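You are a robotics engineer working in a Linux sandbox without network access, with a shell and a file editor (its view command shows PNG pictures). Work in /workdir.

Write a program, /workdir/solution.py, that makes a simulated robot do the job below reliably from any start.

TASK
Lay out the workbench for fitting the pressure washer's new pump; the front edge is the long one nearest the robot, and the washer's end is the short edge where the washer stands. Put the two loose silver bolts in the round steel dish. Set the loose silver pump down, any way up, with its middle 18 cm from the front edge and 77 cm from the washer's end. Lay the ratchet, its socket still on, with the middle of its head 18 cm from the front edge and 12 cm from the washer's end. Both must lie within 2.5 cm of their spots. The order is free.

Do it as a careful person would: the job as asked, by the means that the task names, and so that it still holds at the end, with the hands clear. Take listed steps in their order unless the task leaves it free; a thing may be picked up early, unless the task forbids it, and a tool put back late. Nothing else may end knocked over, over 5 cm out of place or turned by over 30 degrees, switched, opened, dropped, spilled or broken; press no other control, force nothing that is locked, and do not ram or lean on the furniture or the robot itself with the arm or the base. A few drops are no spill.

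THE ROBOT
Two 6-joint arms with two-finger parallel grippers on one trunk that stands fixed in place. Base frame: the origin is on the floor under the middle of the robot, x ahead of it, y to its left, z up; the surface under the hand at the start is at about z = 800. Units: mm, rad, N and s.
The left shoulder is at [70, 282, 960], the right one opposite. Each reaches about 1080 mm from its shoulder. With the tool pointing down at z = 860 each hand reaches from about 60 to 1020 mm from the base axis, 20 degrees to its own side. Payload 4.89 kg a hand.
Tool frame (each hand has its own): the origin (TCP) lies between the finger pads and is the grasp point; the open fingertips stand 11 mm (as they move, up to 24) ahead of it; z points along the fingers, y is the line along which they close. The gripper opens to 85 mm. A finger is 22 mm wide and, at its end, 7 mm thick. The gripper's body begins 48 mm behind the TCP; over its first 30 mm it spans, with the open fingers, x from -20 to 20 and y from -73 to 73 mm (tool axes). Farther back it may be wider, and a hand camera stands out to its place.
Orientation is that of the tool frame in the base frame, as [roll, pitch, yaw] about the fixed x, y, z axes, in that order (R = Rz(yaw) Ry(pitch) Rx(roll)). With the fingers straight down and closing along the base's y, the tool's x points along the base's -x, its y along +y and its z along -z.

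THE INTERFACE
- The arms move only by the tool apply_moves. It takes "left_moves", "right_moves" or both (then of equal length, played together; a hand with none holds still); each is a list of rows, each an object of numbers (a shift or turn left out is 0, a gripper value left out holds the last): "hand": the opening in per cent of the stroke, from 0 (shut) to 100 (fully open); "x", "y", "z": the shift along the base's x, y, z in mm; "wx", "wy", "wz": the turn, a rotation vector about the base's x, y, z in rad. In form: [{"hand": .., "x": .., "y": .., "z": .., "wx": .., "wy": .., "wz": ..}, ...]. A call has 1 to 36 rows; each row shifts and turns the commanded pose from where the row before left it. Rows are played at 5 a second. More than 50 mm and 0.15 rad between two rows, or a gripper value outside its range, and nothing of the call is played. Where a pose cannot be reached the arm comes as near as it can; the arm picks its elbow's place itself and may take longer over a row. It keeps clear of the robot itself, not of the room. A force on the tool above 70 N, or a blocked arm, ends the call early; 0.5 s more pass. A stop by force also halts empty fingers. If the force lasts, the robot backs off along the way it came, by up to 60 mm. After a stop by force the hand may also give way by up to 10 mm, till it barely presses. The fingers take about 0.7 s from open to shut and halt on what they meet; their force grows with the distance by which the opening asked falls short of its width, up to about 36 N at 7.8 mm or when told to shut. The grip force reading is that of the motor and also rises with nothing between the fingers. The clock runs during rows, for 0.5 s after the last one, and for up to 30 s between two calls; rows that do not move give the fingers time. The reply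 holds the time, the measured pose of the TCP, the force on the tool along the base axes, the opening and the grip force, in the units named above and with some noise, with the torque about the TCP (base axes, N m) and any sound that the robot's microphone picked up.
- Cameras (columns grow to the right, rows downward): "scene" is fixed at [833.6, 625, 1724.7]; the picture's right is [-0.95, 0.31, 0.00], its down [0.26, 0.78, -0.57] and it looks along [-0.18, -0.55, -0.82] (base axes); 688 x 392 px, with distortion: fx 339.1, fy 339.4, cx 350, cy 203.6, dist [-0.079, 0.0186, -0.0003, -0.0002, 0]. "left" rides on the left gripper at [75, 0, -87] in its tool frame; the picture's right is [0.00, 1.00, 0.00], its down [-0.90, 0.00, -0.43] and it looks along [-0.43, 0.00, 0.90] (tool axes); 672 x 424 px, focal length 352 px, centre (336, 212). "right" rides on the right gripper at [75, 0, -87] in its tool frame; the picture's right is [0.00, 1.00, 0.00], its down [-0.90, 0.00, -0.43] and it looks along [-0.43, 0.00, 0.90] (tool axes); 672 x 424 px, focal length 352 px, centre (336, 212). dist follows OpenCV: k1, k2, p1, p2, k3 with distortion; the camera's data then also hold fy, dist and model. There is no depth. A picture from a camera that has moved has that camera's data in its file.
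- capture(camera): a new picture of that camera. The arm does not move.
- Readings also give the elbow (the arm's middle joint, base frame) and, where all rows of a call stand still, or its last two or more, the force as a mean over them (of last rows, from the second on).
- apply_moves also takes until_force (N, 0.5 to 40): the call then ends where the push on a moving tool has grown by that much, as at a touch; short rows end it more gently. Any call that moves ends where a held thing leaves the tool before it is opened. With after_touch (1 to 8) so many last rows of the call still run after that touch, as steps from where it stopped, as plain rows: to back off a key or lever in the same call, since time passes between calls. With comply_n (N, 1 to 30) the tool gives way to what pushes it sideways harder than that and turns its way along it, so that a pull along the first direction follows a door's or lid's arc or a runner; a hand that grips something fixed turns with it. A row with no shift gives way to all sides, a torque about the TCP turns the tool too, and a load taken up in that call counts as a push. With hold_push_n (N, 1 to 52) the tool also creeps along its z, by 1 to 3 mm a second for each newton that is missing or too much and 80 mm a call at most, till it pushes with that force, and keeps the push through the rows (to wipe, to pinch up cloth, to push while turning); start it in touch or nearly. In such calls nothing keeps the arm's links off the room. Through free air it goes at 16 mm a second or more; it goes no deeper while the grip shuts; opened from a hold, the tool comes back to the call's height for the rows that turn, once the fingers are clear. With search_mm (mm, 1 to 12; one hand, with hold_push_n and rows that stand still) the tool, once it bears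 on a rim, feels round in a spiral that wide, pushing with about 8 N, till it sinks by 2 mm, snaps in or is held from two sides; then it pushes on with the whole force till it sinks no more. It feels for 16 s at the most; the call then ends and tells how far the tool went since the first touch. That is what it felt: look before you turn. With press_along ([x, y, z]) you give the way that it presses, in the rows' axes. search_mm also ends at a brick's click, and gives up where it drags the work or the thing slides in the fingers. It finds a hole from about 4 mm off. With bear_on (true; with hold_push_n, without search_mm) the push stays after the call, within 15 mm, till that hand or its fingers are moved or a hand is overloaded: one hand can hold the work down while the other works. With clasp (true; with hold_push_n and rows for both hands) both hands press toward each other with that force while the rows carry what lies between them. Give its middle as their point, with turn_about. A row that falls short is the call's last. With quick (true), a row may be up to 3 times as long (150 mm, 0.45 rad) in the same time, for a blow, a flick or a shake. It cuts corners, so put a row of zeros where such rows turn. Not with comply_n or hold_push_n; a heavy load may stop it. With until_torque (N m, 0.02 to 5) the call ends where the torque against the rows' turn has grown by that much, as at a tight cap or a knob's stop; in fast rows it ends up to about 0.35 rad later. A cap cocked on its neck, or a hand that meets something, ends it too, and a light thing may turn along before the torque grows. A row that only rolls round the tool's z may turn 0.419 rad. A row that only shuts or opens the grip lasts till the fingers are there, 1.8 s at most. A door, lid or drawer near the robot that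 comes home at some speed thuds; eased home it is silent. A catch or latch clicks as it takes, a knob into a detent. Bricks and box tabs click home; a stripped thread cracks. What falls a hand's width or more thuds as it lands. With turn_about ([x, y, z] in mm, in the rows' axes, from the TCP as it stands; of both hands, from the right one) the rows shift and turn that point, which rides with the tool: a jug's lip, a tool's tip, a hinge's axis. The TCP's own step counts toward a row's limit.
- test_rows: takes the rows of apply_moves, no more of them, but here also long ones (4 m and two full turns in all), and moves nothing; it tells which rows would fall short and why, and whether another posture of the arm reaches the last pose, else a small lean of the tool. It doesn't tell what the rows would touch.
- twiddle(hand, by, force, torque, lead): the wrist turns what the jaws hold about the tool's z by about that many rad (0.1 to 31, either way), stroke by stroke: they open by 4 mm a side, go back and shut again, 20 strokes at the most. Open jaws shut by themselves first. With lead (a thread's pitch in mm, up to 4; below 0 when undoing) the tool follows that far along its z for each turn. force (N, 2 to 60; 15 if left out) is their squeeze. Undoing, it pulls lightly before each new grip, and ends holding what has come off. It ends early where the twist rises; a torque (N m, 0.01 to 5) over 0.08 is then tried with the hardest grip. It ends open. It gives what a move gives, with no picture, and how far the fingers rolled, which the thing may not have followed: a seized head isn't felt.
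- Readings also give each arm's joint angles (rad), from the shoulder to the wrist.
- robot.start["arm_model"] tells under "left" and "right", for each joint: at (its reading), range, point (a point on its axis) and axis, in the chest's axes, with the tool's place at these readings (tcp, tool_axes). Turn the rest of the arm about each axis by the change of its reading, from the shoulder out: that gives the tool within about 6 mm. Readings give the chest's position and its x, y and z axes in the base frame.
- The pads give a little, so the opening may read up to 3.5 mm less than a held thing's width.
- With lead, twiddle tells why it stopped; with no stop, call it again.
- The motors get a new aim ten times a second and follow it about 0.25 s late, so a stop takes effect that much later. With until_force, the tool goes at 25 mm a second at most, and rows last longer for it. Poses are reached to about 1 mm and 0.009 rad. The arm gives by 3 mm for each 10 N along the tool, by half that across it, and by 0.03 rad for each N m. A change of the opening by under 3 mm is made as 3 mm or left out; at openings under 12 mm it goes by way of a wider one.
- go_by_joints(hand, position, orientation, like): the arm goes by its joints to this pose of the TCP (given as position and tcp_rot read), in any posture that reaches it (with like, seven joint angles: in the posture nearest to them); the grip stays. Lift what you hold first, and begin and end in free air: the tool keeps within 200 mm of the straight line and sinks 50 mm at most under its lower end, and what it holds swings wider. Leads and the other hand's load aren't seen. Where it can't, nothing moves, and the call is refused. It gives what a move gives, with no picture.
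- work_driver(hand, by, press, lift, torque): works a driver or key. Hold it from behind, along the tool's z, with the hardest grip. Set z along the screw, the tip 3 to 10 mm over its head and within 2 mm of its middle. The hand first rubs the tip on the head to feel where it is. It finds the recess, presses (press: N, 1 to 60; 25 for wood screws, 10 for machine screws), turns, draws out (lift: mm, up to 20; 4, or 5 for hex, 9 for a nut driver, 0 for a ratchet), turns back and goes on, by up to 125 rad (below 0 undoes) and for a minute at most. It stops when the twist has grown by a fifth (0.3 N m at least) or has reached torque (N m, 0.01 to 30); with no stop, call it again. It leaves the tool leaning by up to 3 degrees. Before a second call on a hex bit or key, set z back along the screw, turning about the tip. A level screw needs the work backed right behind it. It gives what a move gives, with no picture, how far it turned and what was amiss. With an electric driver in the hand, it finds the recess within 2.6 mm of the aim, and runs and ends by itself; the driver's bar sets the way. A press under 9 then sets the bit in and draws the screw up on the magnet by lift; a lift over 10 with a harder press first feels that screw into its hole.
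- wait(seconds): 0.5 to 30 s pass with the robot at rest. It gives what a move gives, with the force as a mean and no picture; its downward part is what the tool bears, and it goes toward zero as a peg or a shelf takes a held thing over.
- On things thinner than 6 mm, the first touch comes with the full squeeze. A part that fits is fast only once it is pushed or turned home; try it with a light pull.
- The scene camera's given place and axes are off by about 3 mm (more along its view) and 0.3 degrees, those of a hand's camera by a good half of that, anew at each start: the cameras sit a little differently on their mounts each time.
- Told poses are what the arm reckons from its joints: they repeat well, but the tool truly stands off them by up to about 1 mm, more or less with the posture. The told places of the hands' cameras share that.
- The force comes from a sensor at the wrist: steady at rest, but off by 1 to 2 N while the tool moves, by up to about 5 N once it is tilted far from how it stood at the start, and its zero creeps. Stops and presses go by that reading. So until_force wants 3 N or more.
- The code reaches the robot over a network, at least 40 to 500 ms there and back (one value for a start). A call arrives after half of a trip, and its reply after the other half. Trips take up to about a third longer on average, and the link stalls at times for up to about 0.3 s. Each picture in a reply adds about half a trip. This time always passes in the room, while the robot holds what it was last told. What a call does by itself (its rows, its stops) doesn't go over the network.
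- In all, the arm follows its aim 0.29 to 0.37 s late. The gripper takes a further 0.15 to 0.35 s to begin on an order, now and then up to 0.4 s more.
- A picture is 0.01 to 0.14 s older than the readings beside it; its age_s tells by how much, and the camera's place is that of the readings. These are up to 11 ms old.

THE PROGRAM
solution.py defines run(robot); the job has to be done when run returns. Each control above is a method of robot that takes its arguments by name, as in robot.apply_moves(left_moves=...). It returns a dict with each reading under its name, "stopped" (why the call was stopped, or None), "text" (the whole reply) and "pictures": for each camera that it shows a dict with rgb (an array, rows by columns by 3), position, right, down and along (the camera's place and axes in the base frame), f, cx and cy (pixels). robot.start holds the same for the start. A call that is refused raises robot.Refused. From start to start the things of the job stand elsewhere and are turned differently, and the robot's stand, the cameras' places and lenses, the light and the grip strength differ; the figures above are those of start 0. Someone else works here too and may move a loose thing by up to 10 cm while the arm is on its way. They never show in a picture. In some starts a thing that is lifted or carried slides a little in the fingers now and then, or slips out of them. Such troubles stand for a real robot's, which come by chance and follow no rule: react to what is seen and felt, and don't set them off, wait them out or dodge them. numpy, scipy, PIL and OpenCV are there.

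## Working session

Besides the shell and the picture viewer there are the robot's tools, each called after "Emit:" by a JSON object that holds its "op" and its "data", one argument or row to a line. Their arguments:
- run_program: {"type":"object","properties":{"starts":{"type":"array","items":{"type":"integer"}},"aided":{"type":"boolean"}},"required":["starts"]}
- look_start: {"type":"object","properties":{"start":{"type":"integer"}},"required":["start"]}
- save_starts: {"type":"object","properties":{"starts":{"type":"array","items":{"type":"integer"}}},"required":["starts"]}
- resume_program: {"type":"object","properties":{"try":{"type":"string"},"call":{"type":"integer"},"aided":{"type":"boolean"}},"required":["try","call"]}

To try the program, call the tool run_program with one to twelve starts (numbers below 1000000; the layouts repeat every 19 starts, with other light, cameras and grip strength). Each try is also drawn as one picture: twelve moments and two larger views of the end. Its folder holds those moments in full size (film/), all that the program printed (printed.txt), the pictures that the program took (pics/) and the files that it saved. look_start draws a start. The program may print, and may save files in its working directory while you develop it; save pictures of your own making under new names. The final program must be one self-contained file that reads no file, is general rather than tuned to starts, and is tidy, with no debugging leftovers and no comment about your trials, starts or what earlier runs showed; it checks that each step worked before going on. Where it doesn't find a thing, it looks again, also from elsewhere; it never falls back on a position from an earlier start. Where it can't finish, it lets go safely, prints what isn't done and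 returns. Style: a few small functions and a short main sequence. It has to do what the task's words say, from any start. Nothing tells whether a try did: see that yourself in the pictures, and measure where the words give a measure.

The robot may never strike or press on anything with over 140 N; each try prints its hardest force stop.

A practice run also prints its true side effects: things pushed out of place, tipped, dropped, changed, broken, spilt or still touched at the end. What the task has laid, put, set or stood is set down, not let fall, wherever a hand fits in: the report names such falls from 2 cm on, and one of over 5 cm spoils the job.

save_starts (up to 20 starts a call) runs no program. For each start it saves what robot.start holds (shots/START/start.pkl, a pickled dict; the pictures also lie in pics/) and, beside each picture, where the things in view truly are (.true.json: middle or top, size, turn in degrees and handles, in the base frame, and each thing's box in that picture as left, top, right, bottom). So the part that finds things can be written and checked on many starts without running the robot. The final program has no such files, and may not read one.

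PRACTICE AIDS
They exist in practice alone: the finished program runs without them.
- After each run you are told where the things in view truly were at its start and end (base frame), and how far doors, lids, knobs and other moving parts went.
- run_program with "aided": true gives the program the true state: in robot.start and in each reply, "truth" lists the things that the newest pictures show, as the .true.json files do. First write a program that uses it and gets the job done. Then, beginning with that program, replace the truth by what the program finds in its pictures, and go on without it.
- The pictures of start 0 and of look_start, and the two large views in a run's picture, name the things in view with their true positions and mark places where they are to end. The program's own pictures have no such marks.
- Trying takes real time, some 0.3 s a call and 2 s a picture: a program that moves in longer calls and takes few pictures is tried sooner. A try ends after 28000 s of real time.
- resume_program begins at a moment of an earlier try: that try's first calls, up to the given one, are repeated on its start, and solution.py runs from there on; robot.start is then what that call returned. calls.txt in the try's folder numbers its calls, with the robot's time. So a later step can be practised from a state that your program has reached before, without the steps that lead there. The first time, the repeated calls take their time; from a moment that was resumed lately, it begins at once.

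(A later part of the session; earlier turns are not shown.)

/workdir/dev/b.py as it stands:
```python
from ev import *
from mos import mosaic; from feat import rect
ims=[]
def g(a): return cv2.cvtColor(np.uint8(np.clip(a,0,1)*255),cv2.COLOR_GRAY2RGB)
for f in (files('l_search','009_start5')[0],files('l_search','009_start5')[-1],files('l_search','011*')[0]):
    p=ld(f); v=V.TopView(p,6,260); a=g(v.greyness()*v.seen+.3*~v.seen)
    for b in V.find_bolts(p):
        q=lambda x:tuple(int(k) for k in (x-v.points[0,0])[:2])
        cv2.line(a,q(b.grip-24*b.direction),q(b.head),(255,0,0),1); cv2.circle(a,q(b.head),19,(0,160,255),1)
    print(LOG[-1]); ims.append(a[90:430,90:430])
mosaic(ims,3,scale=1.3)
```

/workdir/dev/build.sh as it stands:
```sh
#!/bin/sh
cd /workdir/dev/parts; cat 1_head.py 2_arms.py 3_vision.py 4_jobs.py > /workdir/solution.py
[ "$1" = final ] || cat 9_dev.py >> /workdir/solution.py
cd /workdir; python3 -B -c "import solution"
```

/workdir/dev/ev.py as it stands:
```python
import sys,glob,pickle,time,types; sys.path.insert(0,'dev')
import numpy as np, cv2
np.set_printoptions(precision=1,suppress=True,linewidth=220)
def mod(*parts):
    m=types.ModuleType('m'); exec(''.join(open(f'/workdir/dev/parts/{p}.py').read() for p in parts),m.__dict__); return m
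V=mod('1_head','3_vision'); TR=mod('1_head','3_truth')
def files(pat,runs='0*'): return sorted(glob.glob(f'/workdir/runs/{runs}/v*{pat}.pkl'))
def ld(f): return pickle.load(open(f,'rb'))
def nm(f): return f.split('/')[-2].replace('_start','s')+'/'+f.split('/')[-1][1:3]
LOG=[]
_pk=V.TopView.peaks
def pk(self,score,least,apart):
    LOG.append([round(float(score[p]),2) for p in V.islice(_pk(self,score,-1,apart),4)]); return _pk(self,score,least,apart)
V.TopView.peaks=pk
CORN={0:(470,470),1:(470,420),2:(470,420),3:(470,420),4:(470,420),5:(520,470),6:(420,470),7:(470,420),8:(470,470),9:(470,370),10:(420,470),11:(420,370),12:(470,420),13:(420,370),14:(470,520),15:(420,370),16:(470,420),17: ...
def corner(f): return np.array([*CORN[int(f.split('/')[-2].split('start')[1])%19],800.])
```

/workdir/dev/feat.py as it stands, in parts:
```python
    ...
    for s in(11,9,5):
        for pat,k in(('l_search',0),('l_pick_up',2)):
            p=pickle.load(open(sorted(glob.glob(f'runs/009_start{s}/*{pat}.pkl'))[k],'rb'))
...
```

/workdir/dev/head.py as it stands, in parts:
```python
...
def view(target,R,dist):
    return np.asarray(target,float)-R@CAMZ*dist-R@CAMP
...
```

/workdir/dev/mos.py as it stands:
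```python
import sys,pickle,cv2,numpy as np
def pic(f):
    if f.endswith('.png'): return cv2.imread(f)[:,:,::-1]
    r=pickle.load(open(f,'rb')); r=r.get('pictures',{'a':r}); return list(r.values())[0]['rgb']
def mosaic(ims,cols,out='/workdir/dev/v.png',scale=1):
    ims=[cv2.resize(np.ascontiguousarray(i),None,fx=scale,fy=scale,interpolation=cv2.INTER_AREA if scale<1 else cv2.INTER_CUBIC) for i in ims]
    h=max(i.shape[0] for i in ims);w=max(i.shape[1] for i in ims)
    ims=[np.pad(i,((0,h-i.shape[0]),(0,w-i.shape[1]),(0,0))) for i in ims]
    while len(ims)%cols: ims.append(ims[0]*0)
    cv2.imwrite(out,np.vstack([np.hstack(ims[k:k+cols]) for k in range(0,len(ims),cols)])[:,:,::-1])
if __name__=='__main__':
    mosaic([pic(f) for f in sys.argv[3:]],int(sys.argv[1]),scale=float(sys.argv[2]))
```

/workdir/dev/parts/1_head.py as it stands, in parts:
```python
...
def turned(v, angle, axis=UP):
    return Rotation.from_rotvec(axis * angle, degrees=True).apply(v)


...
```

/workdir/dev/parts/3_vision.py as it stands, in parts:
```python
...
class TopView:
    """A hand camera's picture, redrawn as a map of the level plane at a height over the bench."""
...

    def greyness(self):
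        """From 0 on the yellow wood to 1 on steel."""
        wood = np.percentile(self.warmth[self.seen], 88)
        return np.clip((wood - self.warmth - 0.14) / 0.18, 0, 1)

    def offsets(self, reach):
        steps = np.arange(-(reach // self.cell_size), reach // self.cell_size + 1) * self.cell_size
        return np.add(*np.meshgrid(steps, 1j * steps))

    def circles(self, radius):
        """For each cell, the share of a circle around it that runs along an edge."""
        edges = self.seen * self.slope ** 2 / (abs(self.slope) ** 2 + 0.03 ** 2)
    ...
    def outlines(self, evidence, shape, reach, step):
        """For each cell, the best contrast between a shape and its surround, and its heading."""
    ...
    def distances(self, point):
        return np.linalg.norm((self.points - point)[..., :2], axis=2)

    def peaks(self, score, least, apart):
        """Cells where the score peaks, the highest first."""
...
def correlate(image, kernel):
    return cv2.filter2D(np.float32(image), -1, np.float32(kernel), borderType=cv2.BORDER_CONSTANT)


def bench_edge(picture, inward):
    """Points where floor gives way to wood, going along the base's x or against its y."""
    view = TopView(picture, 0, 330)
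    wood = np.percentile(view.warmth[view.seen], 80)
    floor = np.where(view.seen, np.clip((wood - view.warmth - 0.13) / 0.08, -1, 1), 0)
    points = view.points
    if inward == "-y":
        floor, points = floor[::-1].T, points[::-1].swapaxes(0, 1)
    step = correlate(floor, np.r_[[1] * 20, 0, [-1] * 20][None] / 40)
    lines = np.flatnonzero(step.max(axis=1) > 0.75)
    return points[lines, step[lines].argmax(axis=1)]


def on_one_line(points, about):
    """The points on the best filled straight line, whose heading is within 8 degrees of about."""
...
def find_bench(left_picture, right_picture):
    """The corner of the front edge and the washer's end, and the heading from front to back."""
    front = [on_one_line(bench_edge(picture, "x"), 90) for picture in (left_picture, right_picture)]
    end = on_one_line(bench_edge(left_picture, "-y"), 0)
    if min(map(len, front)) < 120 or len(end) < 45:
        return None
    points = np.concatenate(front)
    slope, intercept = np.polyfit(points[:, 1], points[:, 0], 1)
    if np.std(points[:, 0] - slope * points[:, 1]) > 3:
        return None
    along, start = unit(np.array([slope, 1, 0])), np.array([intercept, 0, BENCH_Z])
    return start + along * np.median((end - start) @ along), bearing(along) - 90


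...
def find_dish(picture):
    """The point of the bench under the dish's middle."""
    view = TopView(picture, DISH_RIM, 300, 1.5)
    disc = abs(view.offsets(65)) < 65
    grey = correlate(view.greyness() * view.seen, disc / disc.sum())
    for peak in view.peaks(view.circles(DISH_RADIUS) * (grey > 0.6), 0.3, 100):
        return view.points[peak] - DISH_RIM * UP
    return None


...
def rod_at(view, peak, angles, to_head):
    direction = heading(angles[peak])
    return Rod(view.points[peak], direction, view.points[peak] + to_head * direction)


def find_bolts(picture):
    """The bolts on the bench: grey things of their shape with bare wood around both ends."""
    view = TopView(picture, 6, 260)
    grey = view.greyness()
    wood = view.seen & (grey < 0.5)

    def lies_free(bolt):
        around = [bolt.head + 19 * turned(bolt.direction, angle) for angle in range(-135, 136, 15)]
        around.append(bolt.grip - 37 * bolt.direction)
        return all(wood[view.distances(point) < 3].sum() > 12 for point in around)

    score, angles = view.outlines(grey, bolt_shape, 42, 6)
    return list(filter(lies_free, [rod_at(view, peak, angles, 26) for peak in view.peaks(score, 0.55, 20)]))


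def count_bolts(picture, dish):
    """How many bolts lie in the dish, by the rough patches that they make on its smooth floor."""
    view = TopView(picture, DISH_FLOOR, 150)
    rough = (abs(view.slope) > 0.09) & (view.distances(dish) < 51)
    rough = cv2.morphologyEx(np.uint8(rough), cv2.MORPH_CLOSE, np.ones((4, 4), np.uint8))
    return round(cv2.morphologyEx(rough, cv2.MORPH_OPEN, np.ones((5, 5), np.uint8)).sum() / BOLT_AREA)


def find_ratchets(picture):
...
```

View /workdir/dev/v.png

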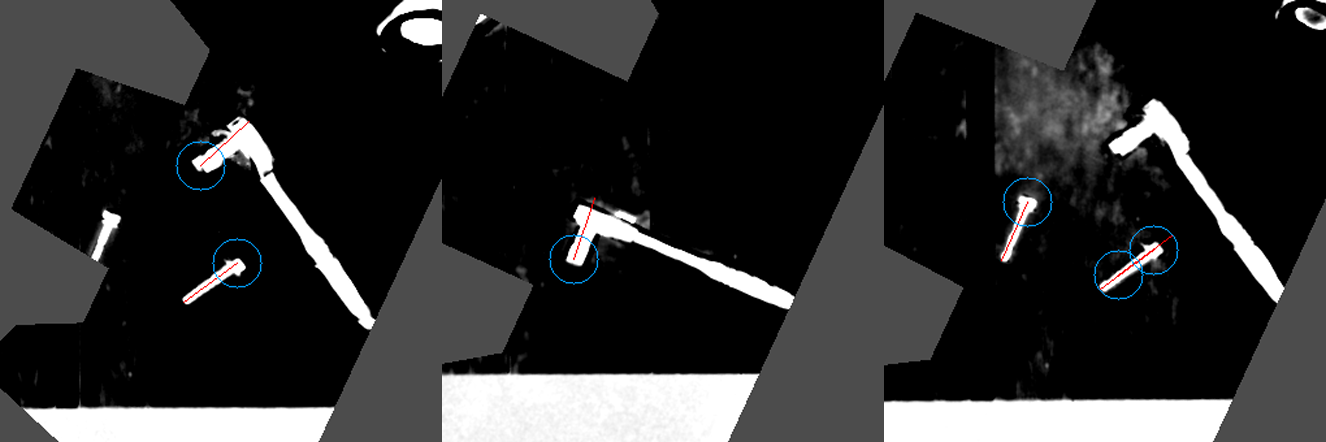

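```bash
cd /workdir; python3 - <<'E'
f='dev/parts/3_vision.py'; s=open(f).read()
a=s.index('    def greyness'); b=s.index('    def offsets')
s=s[:a]+'''    def greyness(self):
        """From 0 on the yellow wood to 1 on slim steel things that lie on it."""
        levels = np.uint8(np.clip(200 * self.warmth + 50, 0, 255))
        wood = (cv2.medianBlur(levels, 2 * int(38 / self.cell_size) + 1) - 50.0) / 200
        return np.clip((wood - self.warmth - 0.08) / 0.16, 0, 1)

    def coolness(self):
        """How far the colour falls short of the warmest wood in view."""
        return np.percentile(self.warmth[self.seen], 85) - self.warmth

'''+s[b:]
s=s.replace('''    wood = np.percentile(view.warmth[view.seen], 80)
    floor = np.where(view.seen, np.clip((wood - view.warmth - 0.13) / 0.08, -1, 1), 0)
''','''    floor = view.seen * np.clip((view.coolness() - 0.15) / 0.08, -1, 1)
''')
s=s.replace("correlate(view.greyness() * view.seen, disc / disc.sum())","correlate(view.seen & (view.coolness() > 0.22), disc / disc.sum())")
s=s.replace('''        around = [bolt.head + 19 * turned(bolt.direction, angle) for angle in range(-135, 136, 15)]
        around.append(bolt.grip - 37 * bolt.direction)
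        return all(wood[view.distances(point) < 3].sum() > 12 for point in around)
''','''        ways = [turned(bolt.direction, angle) for angle in range(-90, 91, 30)]
        around = [bolt.head + 19 * way for way in ways] + [bolt.head - 47 * bolt.direction - 16 * way for way in ways]
        return all(wood[view.distances(point) < 3].sum() > 12 for point in around)
''').replace("view.peaks(score, 0.55, 20)","view.peaks(score, 0.55, 30)")
open(f,'w').write(s)
E
cat > dev/a.py <<'E'
from ev import *
import collections; out=collections.defaultdict(list)
NOM=[(375,-133,6),(462,-103,6)]
for f in sorted(files('l_search',sys.argv[1])+files('l_pick_up',sys.argv[1])):
    p=ld(f); B=corner(f)+NOM; b=V.find_bolts(p); sb=LOG[-1]; r=V.find_ratchets(p)
    out[nm(f)[:-3]].append('%s%s%s r%s'%(f.split('_')[-1][0],[int(min(np.linalg.norm(x.grip+3*x.direction-c) for c in B)) for x in b],sb[0] if b else '',LOG[-1][0]))
for k in out: print(k,' | '.join(out[k]).replace('0.','.'))
print([None if (d:=V.find_dish(p:=ld(f))) is None else LOG[-1][0] for f in files('r_locate_dish',sys.argv[1])])
for f in files('l_survey_bench',sys.argv[1]):
    b=V.find_bench(ld(f),ld(f.replace('v00_l','v01_r'))); print(None if b is None else ((b[0]-corner(f))[:2],round(float(b[1]),1)),end=' ')
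E
python3 dev/a.py '0*' | sed 's/array//g'; dev/build.sh
```

```text
008s4 s[2].75 r.64 | u[2].77 r.32 | s[2].74 r.63 | u[3].79 r.41 | s[] r.64 | u[] r.63 | s[] r.7
009s11 s[1].79 r.68 | u[5].73 r.33 | s[1].8 r.66 | u[5].79 r.41 | s[] r.67 | u[] r.65 | s[] r.6
009s14 s[2].82 r.66 | u[0].76 r.34 | s[2].8 r.66 | u[2].79 r.42 | s[] r.66 | u[] r.63
009s15 s[2].82 r.67 | u[4].76 r.32 | s[2].82 r.67 | u[6].78 r.38 | s[] r.67 | u[] r.59 | s[] r.6
009s5 s[1].8 r.67 | u[5].79 r.33 | s[1].8 r.67 | u[6].78 r.4 | s[106].76 r.66 | u[] r.66 | s[] r.58
009s6 s[1].81 r.66 | u[2].79 r.34 | s[1].81 r.66 | u[2].77 r.39 | s[104].78 r.65 | u[] r.62
009s9 s[2].82 r.69 | u[9].77 r.32 | s[3].82 r.69 | u[12].78 r.4 | s[] r.69 | u[] r.65 | s[] r.6
011s44 s[0, 1].77 r.65 | u[6, 6].77 r.41 | s[1].77 r.65 | u[5].73 r.37 | s[] r.64 | u[109, 277].75 r.7 | s[] r.63 | s[] r.67
[0.56, 0.36, 0.56, 0.47, 0.58, 0.61, 0.45, 0.6, 0.47, 0.58, 0.65, 0.45, 0.61, 0.47, 0.6, 0.61, 0.44, 0.53, 0.5, 0.53, 0.64, 0.45, 0.62, 0.5, 0.61, 0.61, 0.4, 0.57, 0.45, 0.56, 0.52, 0.38, 0.52, 0.47, 0.54, 0.56, 0.54, 0.39, 0.6, 0.56, 0.44, 0.58, 0.58]
(([-10.6,   4.9]), 0.4) (([-6.8,  2.5]), -0.1) (([-3.6,  0.2]), -0.4) (([-7.5, -0.2]), 0.2) (([  -5.2, -418. ]), -0.3) (([  -5.9, -446.9]), -0.0) (([-2.3,  2.9]), -0.4) (([-6.7,  2.2]), 0.0) 
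```

```bash
cd /workdir; python3 - <<'E'
f='dev/parts/3_vision.py'; s=open(f).read()
a=s.index('    front = [on_one_line'); b=s.index('    points = np.concatenate(front)')
s=s[:a]+'''    front = [on_one_line(bench_edge(picture, "x"), 90) for picture in (left_picture, right_picture)]
    if min(map(len, front)) < 120:
        return None
    end = bench_edge(left_picture, "-y")
    end = on_one_line(end[end[:, 1] > np.percentile(front[0][:, 1], 97) - 25], 0)
'''+s[b:]
s=s.replace("    if np.std(points[:, 0] - slope * points[:, 1]) > 3:","    if len(end) < 45 or np.std(points[:, 0] - slope * points[:, 1]) > 3:")
open(f,'w').write(s)
E
sed -i "s/for f in (files.*/for f in (files('l_search','009_start5')[2],files('l_pick_up','011*')[2],files('l_pick_up','011*')[0]):/; s/a\[90:430,90:430\]/a[60:460,60:460]/;s/scale=1.3/scale=1/" dev/b.py; python3 dev/b.py
```

```text
[0.76, 0.65, 0.64, 0.63]
[0.75, 0.73, 0.66, 0.65]
[0.77, 0.69, 0.56, 0.48]
```

View /workdir/dev/v.png

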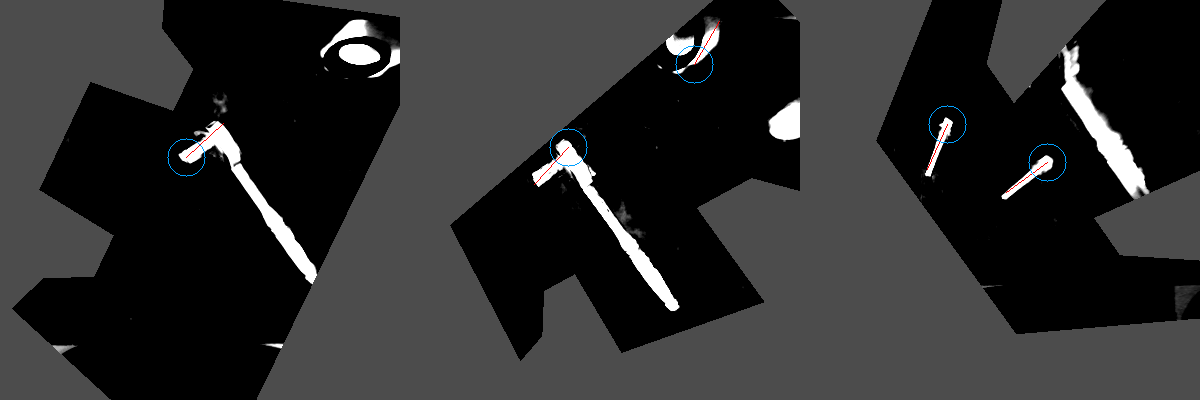

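```bash
cd /workdir; python3 - <<'E'
f='dev/parts/3_vision.py'; s=open(f).read()
a=s.index('def find_bolts'); b=s.index('def count_bolts')
s=s[:a]+'''def find_bolts(picture):
    """The bolts on the bench: grey patches of their shape that are part of nothing larger."""
    view = TopView(picture, 6, 260)
    grey, wood = view.greyness(), view.coolness() < 0.24
    _, patches = cv2.connectedComponents(cv2.dilate(np.uint8((grey > 0.6) | ~view.seen), np.ones((3, 3))))
    score, angles = view.outlines(grey, bolt_shape, 42, 6)
    return [rod_at(view, peak, angles, 26) for peak in view.peaks(score, 0.58, 30)
            if np.sum(patches == patches[peak]) < 1150 and wood[view.distances(view.points[peak]) < 50].mean() > 0.5]


'''+s[b:]
open(f,'w').write(s)
E
cat > dev/a.py <<'E'
from ev import *
import collections; out=collections.defaultdict(list)
NOM=[(375,-133,6),(462,-103,6)]
for f in sorted(files('l_search',sys.argv[1])+files('l_pick_up',sys.argv[1])):
    p=ld(f); B=corner(f)+NOM; v=V.TopView(p,6,260); grey=v.greyness()
    _, P = cv2.connectedComponents(cv2.dilate(np.uint8((grey > 0.6) | ~v.seen), np.ones((3, 3))))
    sc,an=v.outlines(grey,V.bolt_shape,42,6)
    for k in v.peaks(sc,.5,30):
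        d=min(np.linalg.norm(v.points[k]-c) for c in B); a=int((P==P[k]).sum()); w=(v.coolness()<.24)[v.distances(v.points[k])<50].mean()
        if a<3000: out[d<16].append((a,round(float(sc[k]),2),round(float(w),2)))
print('true',len(out[True]),np.min(out[True],0).tolist(),np.max(out[True],0).tolist()); print('false',sorted(out[False])[:14])
for f in files('l_survey_bench',sys.argv[1]):
    b=V.find_bench(ld(f),ld(f.replace('v00_l','v01_r'))); print(None if b is None else ((b[0]-corner(f))[:2],round(float(b[1]),1)),end=' ')
E
python3 dev/a.py '0*' | sed 's/array//g'; dev/build.sh
cat > dev/score.py <<'E'
"""paste-free scoring is impossible (truth only in tool output); this prints logs compactly"""
import sys,glob
for d in sorted(glob.glob('/workdir/runs/'+sys.argv[1])):
    print(d.split('/')[-1],open(d+'/printed.txt').read().strip().replace('\n',' // ')[:400])
E
head -c 1500 runs/011_start44/printed.txt; ls runs/011_start44/pics | head -5
```

```text
true 35 [517.0, 0.69, 0.92] [785.0, 0.82, 0.95]
false [(588, 0.58, 0.62), (666, 0.54, 0.79), (694, 0.52, 0.79), (715, 0.54, 0.78), (718, 0.57, 0.78), (723, 0.56, 0.77), (724, 0.6, 0.76), (732, 0.58, 0.77), (734, 0.57, 0.77), (736, 0.6, 0.77), (739, 0.57, 0.77), (742, 0.57, 0.77), (759, 0.58, 0.77), (791, 0.56, 0.77)]
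(([-10.6,   4.9]), 0.4) (([-6.8,  2.5]), -0.1) (([-3.6,  0.2]), -0.4) (([-7.5, -0.2]), 0.2) None None (([-2.3,  2.9]), -0.4) (([-6.7,  2.2]), 0.0) The workbench is laid out.
000_left.json
000_left.png
000_right.json
000_right.png
000_scene.json
```

```bash
cd /workdir; cat dev/build.sh; cat dev/parts/1_head.py dev/parts/2_arms.py
```

```text
#!/bin/sh
cd /workdir/dev/parts; cat 1_head.py 2_arms.py 3_vision.py 4_jobs.py > /workdir/solution.py
[ "$1" = final ] || cat 9_dev.py >> /workdir/solution.py
cd /workdir; python3 -B -c "import solution"
"""Lay out the workbench: the pump and the ratchet on their spots, the bolts in the dish.

Lengths are in mm, angles in degrees. A pose is the vector [x, y, z, lean x, lean y,
azimuth]: the TCP, the lean of the fingers from straight down, and the side of the hand
on which its camera stands. Bench coordinates are (from the front edge, from the washer's
end, above the top).
"""
from collections import namedtuple
from functools import partial
from itertools import islice, permutations, product

import cv2
import numpy as np
from scipy.optimize import least_squares
from scipy.spatial.transform import Rotation

BENCH_Z = 800.0
PUMP_SPOT = (180, 770, 0)
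RATCHET_SPOT = (180, 120, 0)
NEAR_ENOUGH = 13
ATTEMPTS = 7
UP = np.array([0.0, 0.0, 1.0])
BOTH = ("left", "right")


class Setback(Exception):
    """A step did not work out; the job is looked at afresh."""


class NotFound(Setback):
    """A thing was not seen from any of the viewpoints."""


# ---------------------------------------------------------------- geometry

def unit(v):
    return v / np.linalg.norm(v)


def heading(angle):
    return np.array([np.cos(np.radians(angle)), np.sin(np.radians(angle)), 0.0])


def bearing(v):
    return np.degrees(np.arctan2(v[1], v[0])) % 360


def turned(v, angle, axis=UP):
    return Rotation.from_rotvec(axis * angle, degrees=True).apply(v)


def leaning(lean):
    return Rotation.from_rotvec([lean[1], -lean[0], 0], degrees=True).as_matrix()


def axes_of(pose):
    """The tool's x, y and z axes as columns."""
    return leaning(pose[3:5]) @ np.c_[heading(pose[5]), heading(pose[5] - 90), -UP]


def pose_of(point, fingers, camera_side):
    lean = heading(bearing(fingers))[:2] * np.degrees(np.arccos(min(1, -fingers[2])))
    return np.r_[point, lean, bearing(leaning(lean).T @ camera_side)]


def shifted(pose, shift):
    return pose + np.r_[shift, 0, 0, 0]


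def drawn_back(pose, distance):
    return shifted(pose, -distance * axes_of(pose)[:, 2])


def path(start, goal, step):
    """Poses from start to goal, eased at both ends; step is the longest shift between two."""
    change = goal - start
    rows = 1.5 * max(np.linalg.norm(change[:3]) / step, np.linalg.norm(change[3:]) / 6.5)
    t = np.linspace(0, 1, int(rows) + 2)
    return start + np.outer(3 * t ** 2 - 2 * t ** 3, change)


def rows_of(poses):
    rows = []
    for a, b in zip(poses, poses[1:]):
        turn = Rotation.from_matrix(axes_of(b) @ axes_of(a).T).as_rotvec()
        rows.append(dict(zip(("x", "y", "z", "wx", "wy", "wz"), map(float, [*(b - a)[:3], *turn]))))
    return rows


# ---------------------------------------------------------------- arms

# The washer stands across the bench's corner. Its outline, as boxes (low and high corner)
# in the axes: along its axle, out of its front, up; from the bench's corner.
WASHER = np.array([
    [(-41, -760, 0), (15, -448, 306)], [(422, -760, 0), (478, -448, 306)],       # wheels
    [(10, -700, 195), (430, -505, 600)], [(165, -700, 50), (300, -548, 195)],    # engine, pump
    [(10, -520, 195), (55, -450, 600)], [(380, -520, 195), (425, -450, 600)],    # handle
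    [(60, -520, 335), (400, -435, 600)], [(195, -475, 300), (245, -425, 440)],   # hose
], float)
# Balls (x, y, z, radius) that cover the fingers, the gripper, its camera and the wrist.
HAND = np.array([(0, 0, 0, 22), (0, 35, -55, 22), (0, -35, -55, 22), (0, 0, -95, 45),
                 (75, 0, -95, 33), (0, 0, -140, 45), (0, 0, -190, 45), (0, 0, -255, 52)], float)
LEFT_BASE = np.array([60.0, 420.0, 960.0])
FINGERTIP = 23
WIDE_OPEN = 85


def left_arm(pose):
    """Balls that cover the left hand and wrist, and a margin to the arm's reach and roll."""
    axes = axes_of(pose)
    wrist = pose[:3] - 242 * axes[:, 2]
    radius = max(135, np.linalg.norm((wrist - LEFT_BASE)[:2]))
    outward = heading(bearing(wrist - LEFT_BASE) + np.degrees(np.arcsin(134 / radius)) + 90)
    link = unit(np.cross(outward, axes[:, 2]))
    joint = wrist + 100 * link
    forearm_end = joint + 134 * outward
    links = [wrist, (wrist + joint) / 2, joint, (joint + forearm_end) / 2, forearm_end]
    roll = np.degrees(np.arccos(np.clip(link @ axes[:, 0], -1, 1)))
    margin = min(2 * (812 - np.linalg.norm(forearm_end - LEFT_BASE)), 4 * (172 - roll))
    return np.r_[pose[:3] + HAND[:, :3] @ axes.T, links], np.r_[HAND[:, 3], [48] * 5], margin


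class Cell:
    """The robot, and what has been seen of the room so far."""

    def __init__(self, robot):
        self.robot, self.state = robot, robot.start
        self.corner = self.front = self.pump = self.dish = None
        self.last_seen = {}
        self.openings = dict.fromkeys(BOTH, WIDE_OPEN)

    def spot(self, place):
        """Base coordinates of a place given in bench coordinates."""
        return self.corner + np.c_[heading(self.front), heading(self.front - 90), UP] @ place

    def place(self, points):
        """Bench coordinates of points given in base coordinates."""
        return turned(points - self.corner, -self.front) * (1, -1, 1)

    def pose(self, side):
        axes = Rotation.from_euler("xyz", self.state[side + "_tcp_rot"]).as_matrix()
        return pose_of(self.state[side + "_position"], axes[:, 2], axes[:, 0])

    def width(self, side):
        return self.state[side + "_grip_width"]

    def picture(self, side):
        return self.robot.capture(camera=side)["pictures"][side]

    def play(self, rows, **options):
        """Play rows for one or both hands; tell whether a touch that was asked for ended them."""
        for first in range(0, max(map(len, rows.values())), 36):
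            moves = {side + "_moves": part[first:first + 36] for side, part in rows.items()}
            self.state = self.robot.apply_moves(**moves, **options)
            stopped = self.state["stopped"]
            if stopped and "as was asked" not in stopped:
                raise Setback(stopped)
            if stopped:
                return True
        return False

    def grip(self, opening, *sides):
        self.openings.update(dict.fromkeys(sides, opening))
        self.play({side: [{"hand": 100 * opening / WIDE_OPEN}, {}, {}] for side in sides})

    def shift(self, shift, step, *sides):
        rows = rows_of(path(np.zeros(6), shifted(np.zeros(6), shift), step))
        self.play({side: rows + [{}, {}] for side in sides})

    def move(self, side, goal, step=40):
        for _ in range(3):
            self.play({side: rows_of(path(self.pose(side), goal, step)) + [{}]})
            if np.abs(self.pose(side) - goal).max() < 1.5:
                return
        if np.abs(self.pose(side) - goal).max() > 5:
            raise Setback(f"the {side} hand fell short of a pose")

    def feel(self, side, goal, step, force):
        """Creep toward a pose; tell whether the hand touched something on the way."""
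        start = self.pose(side)
        count = int(np.linalg.norm((goal - start)[:3]) / step) + 2
        return self.play({side: rows_of(np.linspace(start, goal, count))}, until_force=force)

    def room(self, pose):
        """The room that the left arm has in a pose: to the washer, bench, pump and its limits."""
        centres, radii, margin = left_arm(pose)
        local = turned(centres - self.corner, -self.front - 45)[:, None]
        outside = np.maximum(0, np.maximum(WASHER[:, 0] - local, local - WASHER[:, 1]))
        gaps = np.linalg.norm(outside, axis=2).min(axis=1)
        gaps[3:] = np.minimum(gaps[3:], centres[3:, 2] - BENCH_Z + 10)
        if self.pump is not None:
            gaps = np.minimum(gaps, np.linalg.norm(centres - self.pump.middle, axis=1) - 125)
        return min((gaps - radii).min(), margin)

    def best_pose(self, choices):
        """Of (cost, pose) pairs for the left hand, the cheapest, with lack of room as a cost."""
        rated = [(cost + 1.5 * max(0, 28 - room), pose) for cost, pose in choices
                 if (room := self.room(pose)) > 3]
        if not rated:
            raise Setback("the hand has no room there")
        return min(rated, key=lambda choice: choice[0])[1]

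    def travel(self, goal):
        """Take the left hand to a pose, by way of the open part of the bench if need be."""
        start, door = self.pose("left"), self.spot((190, 150, 230))
        needed = min(25, self.room(start) - 3, self.room(goal) - 3)
        routes = ([goal], [np.r_[door, goal[3:]], goal], [np.r_[door, start[3:]], goal],
                  [np.r_[door, start[3:]], np.r_[door, goal[3:]], goal])
        for route in routes:
            legs = zip([start] + route, route)
            if all(self.room(pose) >= needed for a, b in legs for pose in path(a, b, 20)):
                break
        for pose in route:
            self.move("left", pose)
```

```bash
cd /workdir; cat dev/parts/3_vision.py
```

```text
# ---------------------------------------------------------------- seeing

Pump = namedtuple("Pump", "top axis ears middle")
Rod = namedtuple("Rod", "grip direction head")

FLANGE_HEIGHT = 143
FLANGE_HOLES = np.array([(0, 0, 0)] + [93.4 * heading(angle) for angle in (0, 126.7, -126.7)])
DISH_RADIUS, DISH_RIM, DISH_FLOOR = 74, 42, 14
BOLT_AREA = 650


def camera_rays(picture, points):
    """Where points lie in a picture, in focal lengths from its centre."""
    local = (points - picture["position"]) @ np.array([picture[k] for k in ("right", "down", "along")]).T
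    return local[..., :2] / np.maximum(local[..., 2:], 1)


class TopView:
    """A hand camera's picture, redrawn as a map of the level plane at a height over the bench."""

    def __init__(self, picture, height, reach, cell_size=1.0):
        eye, along = np.array(picture["position"]), np.array(picture["along"])
        sight = along - 0.15 * np.array(picture["down"])
        centre = eye + sight * (BENCH_Z + height - eye[2]) / sight[2]
        steps = np.arange(-reach, reach, cell_size)
        self.cell_size = cell_size
        self.points = centre + np.dstack([*np.meshgrid(steps, steps), np.zeros((len(steps),) * 2)])
        x, y = np.moveaxis(camera_rays(picture, self.points), 2, 0).astype(np.float32)
        columns, rows = picture["f"] * x + picture["cx"], picture["f"] * y + picture["cy"]
        rgb = np.asarray(picture["rgb"], np.float32)
        inside = (np.minimum(columns, rows) > 2) & (columns < rgb.shape[1] - 3) & (rows < rgb.shape[0] - 3)
        fingers = (y > 0.12) & (abs(x) > 0.33) & (abs(x) < 0.55 + 0.7 * (y - 0.12) + 2 * np.maximum(0, y - 0.35))
        self.seen = inside & ~fingers
        log = np.log(cv2.remap(cv2.GaussianBlur(rgb, (0, 0), 0.8), columns, rows, cv2.INTER_LINEAR,
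                               borderMode=cv2.BORDER_REPLICATE) + 8)
        self.warmth = log[..., 0] - log[..., 2]
        self.slope = (cv2.Sobel(log[..., 1], -1, 1, 0) + 1j * cv2.Sobel(log[..., 1], -1, 0, 1)) / (8 * cell_size)

    def greyness(self):
        """From 0 on the yellow wood to 1 on slim steel things that lie on it."""
        levels = np.uint8(np.clip(200 * self.warmth + 50, 0, 255))
        wood = (cv2.medianBlur(levels, 2 * int(38 / self.cell_size) + 1) - 50.0) / 200
        return np.clip((wood - self.warmth - 0.08) / 0.16, 0, 1)

    def coolness(self):
        """How far the colour falls short of the warmest wood in view."""
        return np.percentile(self.warmth[self.seen], 85) - self.warmth

    def offsets(self, reach):
        steps = np.arange(-(reach // self.cell_size), reach // self.cell_size + 1) * self.cell_size
        return np.add(*np.meshgrid(steps, 1j * steps))

    def circles(self, radius):
        """For each cell, the share of a circle around it that runs along an edge."""
        edges = self.seen * self.slope ** 2 / (abs(self.slope) ** 2 + 0.03 ** 2)
        offsets = self.offsets(radius + 4)
        ring = np.exp(-((abs(offsets) - radius) / (0.8 + radius / 60)) ** 2)
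        ring = ring / ring.sum() * np.exp(2j * np.angle(offsets))
        return correlate(edges.real, ring.real) + correlate(edges.imag, ring.imag)

    def outlines(self, evidence, shape, reach, step):
        """For each cell, the best contrast between a shape and its surround, and its heading."""
        evidence = np.where(self.seen, evidence - 0.5, 0)
        best, angles = np.full(evidence.shape, -1.0), np.zeros(evidence.shape)
        disc = np.uint8(abs(self.offsets(8)) <= 8)
        for angle in range(0, 360, step):
            local = self.offsets(reach) * np.exp(-1j * np.radians(angle))
            body = shape(local.real, local.imag)
            surround = cv2.dilate(np.uint8(body), disc) - body
            score = correlate(evidence, body / body.sum() - surround / surround.sum())
            angles[score > best] = angle
            best = np.maximum(best, score)
        return best, angles

    def distances(self, point):
        return np.linalg.norm((self.points - point)[..., :2], axis=2)

    def peaks(self, score, least, apart):
        """Cells where the score peaks, the highest first."""
        score = score.copy()
        while score.max() > least:
            peak = np.unravel_index(score.argmax(), score.shape)
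            yield peak
            score[self.distances(self.points[peak]) < apart] = least


def correlate(image, kernel):
    return cv2.filter2D(np.float32(image), -1, np.float32(kernel), borderType=cv2.BORDER_CONSTANT)


def bench_edge(picture, inward):
    """Points where floor gives way to wood, going along the base's x or against its y."""
    view = TopView(picture, 0, 330)
    floor = view.seen * np.clip((view.coolness() - 0.15) / 0.08, -1, 1)
    points = view.points
    if inward == "-y":
        floor, points = floor[::-1].T, points[::-1].swapaxes(0, 1)
    step = correlate(floor, np.r_[[1] * 20, 0, [-1] * 20][None] / 40)
    lines = np.flatnonzero(step.max(axis=1) > 0.75)
    return points[lines, step[lines].argmax(axis=1)]


def on_one_line(points, about):
    """The points on the best filled straight line, whose heading is within 8 degrees of about."""
    best = points[:0]
    for angle in np.arange(about - 8, about + 8, 0.25):
        offsets = points @ heading(angle + 90)
        close = abs(offsets[:, None] - offsets[::5]) < 2.5
        if close.sum(axis=0).max(initial=0) > len(best):
            best = points[close[:, close.sum(axis=0).argmax()]]
    return best


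def find_bench(left_picture, right_picture):
    """The corner of the front edge and the washer's end, and the heading from front to back."""
    front = [on_one_line(bench_edge(picture, "x"), 90) for picture in (left_picture, right_picture)]
    if min(map(len, front)) < 120:
        return None
    end = bench_edge(left_picture, "-y")
    end = on_one_line(end[end[:, 1] > np.percentile(front[0][:, 1], 97) - 25], 0)
    points = np.concatenate(front)
    slope, intercept = np.polyfit(points[:, 1], points[:, 0], 1)
    if len(end) < 45 or np.std(points[:, 0] - slope * points[:, 1]) > 3:
        return None
    along, start = unit(np.array([slope, 1, 0])), np.array([intercept, 0, BENCH_Z])
    return start + along * np.median((end - start) @ along), bearing(along) - 90


def fit_flange(picture, holes):
    """The pump whose bore and three ear holes lie on the lines of sight to these points."""
    def placed(guess):
        return guess[:3] + Rotation.from_euler("zxy", guess[3:], degrees=True).apply(FLANGE_HOLES)

    def misfit(guess):
        pixels = picture["f"] * (camera_rays(picture, placed(guess)) - camera_rays(picture, holes))
        return np.r_[pixels.ravel(), (guess[2] - BENCH_Z - FLANGE_HEIGHT) / 6, guess[4:] / 25]

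    fit = least_squares(misfit, np.r_[holes[0], bearing(holes[1] - holes[0]), 0, 0])
    top, *tips = placed(fit.x)
    ears = [unit(tip - top) for tip in tips]
    axis = unit(np.cross(ears[0], ears[1]))
    return fit.cost, Pump(top, axis, ears, top - 76 * axis)


def find_pump(picture):
    view = TopView(picture, FLANGE_HEIGHT, 240, 0.75)
    bores, holes = view.circles(11.5), view.circles(5.25)
    holes = [view.points[peak] for peak in islice(view.peaks(holes, 0.35, 8), 25)]
    fits = []
    for peak in islice(view.peaks(bores, 0.3, 10), 5):
        bore = view.points[peak]
        around = [hole for hole in holes if 78 < np.linalg.norm(hole - bore) < 110]
        for three in permutations(around, 3):
            gaps = [(bearing(hole - bore) - bearing(three[0] - bore)) % 360 for hole in three[1:]]
            if np.allclose(gaps, (126.7, 233.3), atol=12):
                fits.append(fit_flange(picture, np.array([bore, *three])))
    cost, pump = min(fits, key=lambda fit: fit[0], default=(np.inf, None))
    return pump if cost < 8 else None


def pump_still_there(picture, pump, ear):
    """Whether the bore and the hole in one ear are seen where they were."""
    for point, radius in ((pump.top, 11.5), (pump.top + 93.4 * ear, 5.25)):
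        view = TopView(picture, point[2] - BENCH_Z, 140, 0.75)
        if view.circles(radius)[view.distances(point) < 8].max(initial=0) < 0.35:
            return False
    return True


def find_dish(picture):
    """The point of the bench under the dish's middle."""
    view = TopView(picture, DISH_RIM, 300, 1.5)
    disc = abs(view.offsets(65)) < 65
    grey = correlate(view.seen & (view.coolness() > 0.22), disc / disc.sum())
    for peak in view.peaks(view.circles(DISH_RADIUS) * (grey > 0.6), 0.3, 100):
        return view.points[peak] - DISH_RIM * UP
    return None


def bar(x, y, start, end, width):
    return (start <= x) & (x <= end) & (abs(y) <= width / 2)


def bolt_shape(x, y):
    """A bolt from above, about the point where it is gripped; its head lies toward x."""
    return bar(x, y, -24, 22, 9) | bar(x, y, 21, 30, 14)


def ratchet_shape(x, y, socket_side):
    """The ratchet from above, about its neck; the socket points to one side, or up (0)."""
    handle = bar(x, y, -35, 30, 13) | bar(x, y, 30, 113, 18)
    if socket_side == 0:
        return handle | bar(x, y, -85, -40, 30)
    return handle | bar(x, y, -85, -33, 18) | bar(y * socket_side, x + 67, 0, 42, 18)


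def rod_at(view, peak, angles, to_head):
    direction = heading(angles[peak])
    return Rod(view.points[peak], direction, view.points[peak] + to_head * direction)


def find_bolts(picture):
    """The bolts on the bench: grey patches of their shape that are part of nothing larger."""
    view = TopView(picture, 6, 260)
    grey, wood = view.greyness(), view.coolness() < 0.24
    _, patches = cv2.connectedComponents(cv2.dilate(np.uint8((grey > 0.6) | ~view.seen), np.ones((3, 3))))
    score, angles = view.outlines(grey, bolt_shape, 42, 6)
    return [rod_at(view, peak, angles, 26) for peak in view.peaks(score, 0.58, 30)
            if np.sum(patches == patches[peak]) < 1150 and wood[view.distances(view.points[peak]) < 50].mean() > 0.5]


def count_bolts(picture, dish):
    """How many bolts lie in the dish, by the rough patches that they make on its smooth floor."""
    view = TopView(picture, DISH_FLOOR, 150)
    rough = (abs(view.slope) > 0.09) & (view.distances(dish) < 51)
    rough = cv2.morphologyEx(np.uint8(rough), cv2.MORPH_CLOSE, np.ones((4, 4), np.uint8))
    return round(cv2.morphologyEx(rough, cv2.MORPH_OPEN, np.ones((5, 5), np.uint8)).sum() / BOLT_AREA)


def find_ratchets(picture):
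    view = TopView(picture, 14, 280, 1.5)
    grey = view.greyness()
    score, angles = max((view.outlines(grey, partial(ratchet_shape, socket_side=side), 124, 3)
                         for side in (1, 0, -1)), key=lambda found: found[0].max())
    return [rod_at(view, peak, angles, -64) for peak in view.peaks(score, 0.47, 800)]
```

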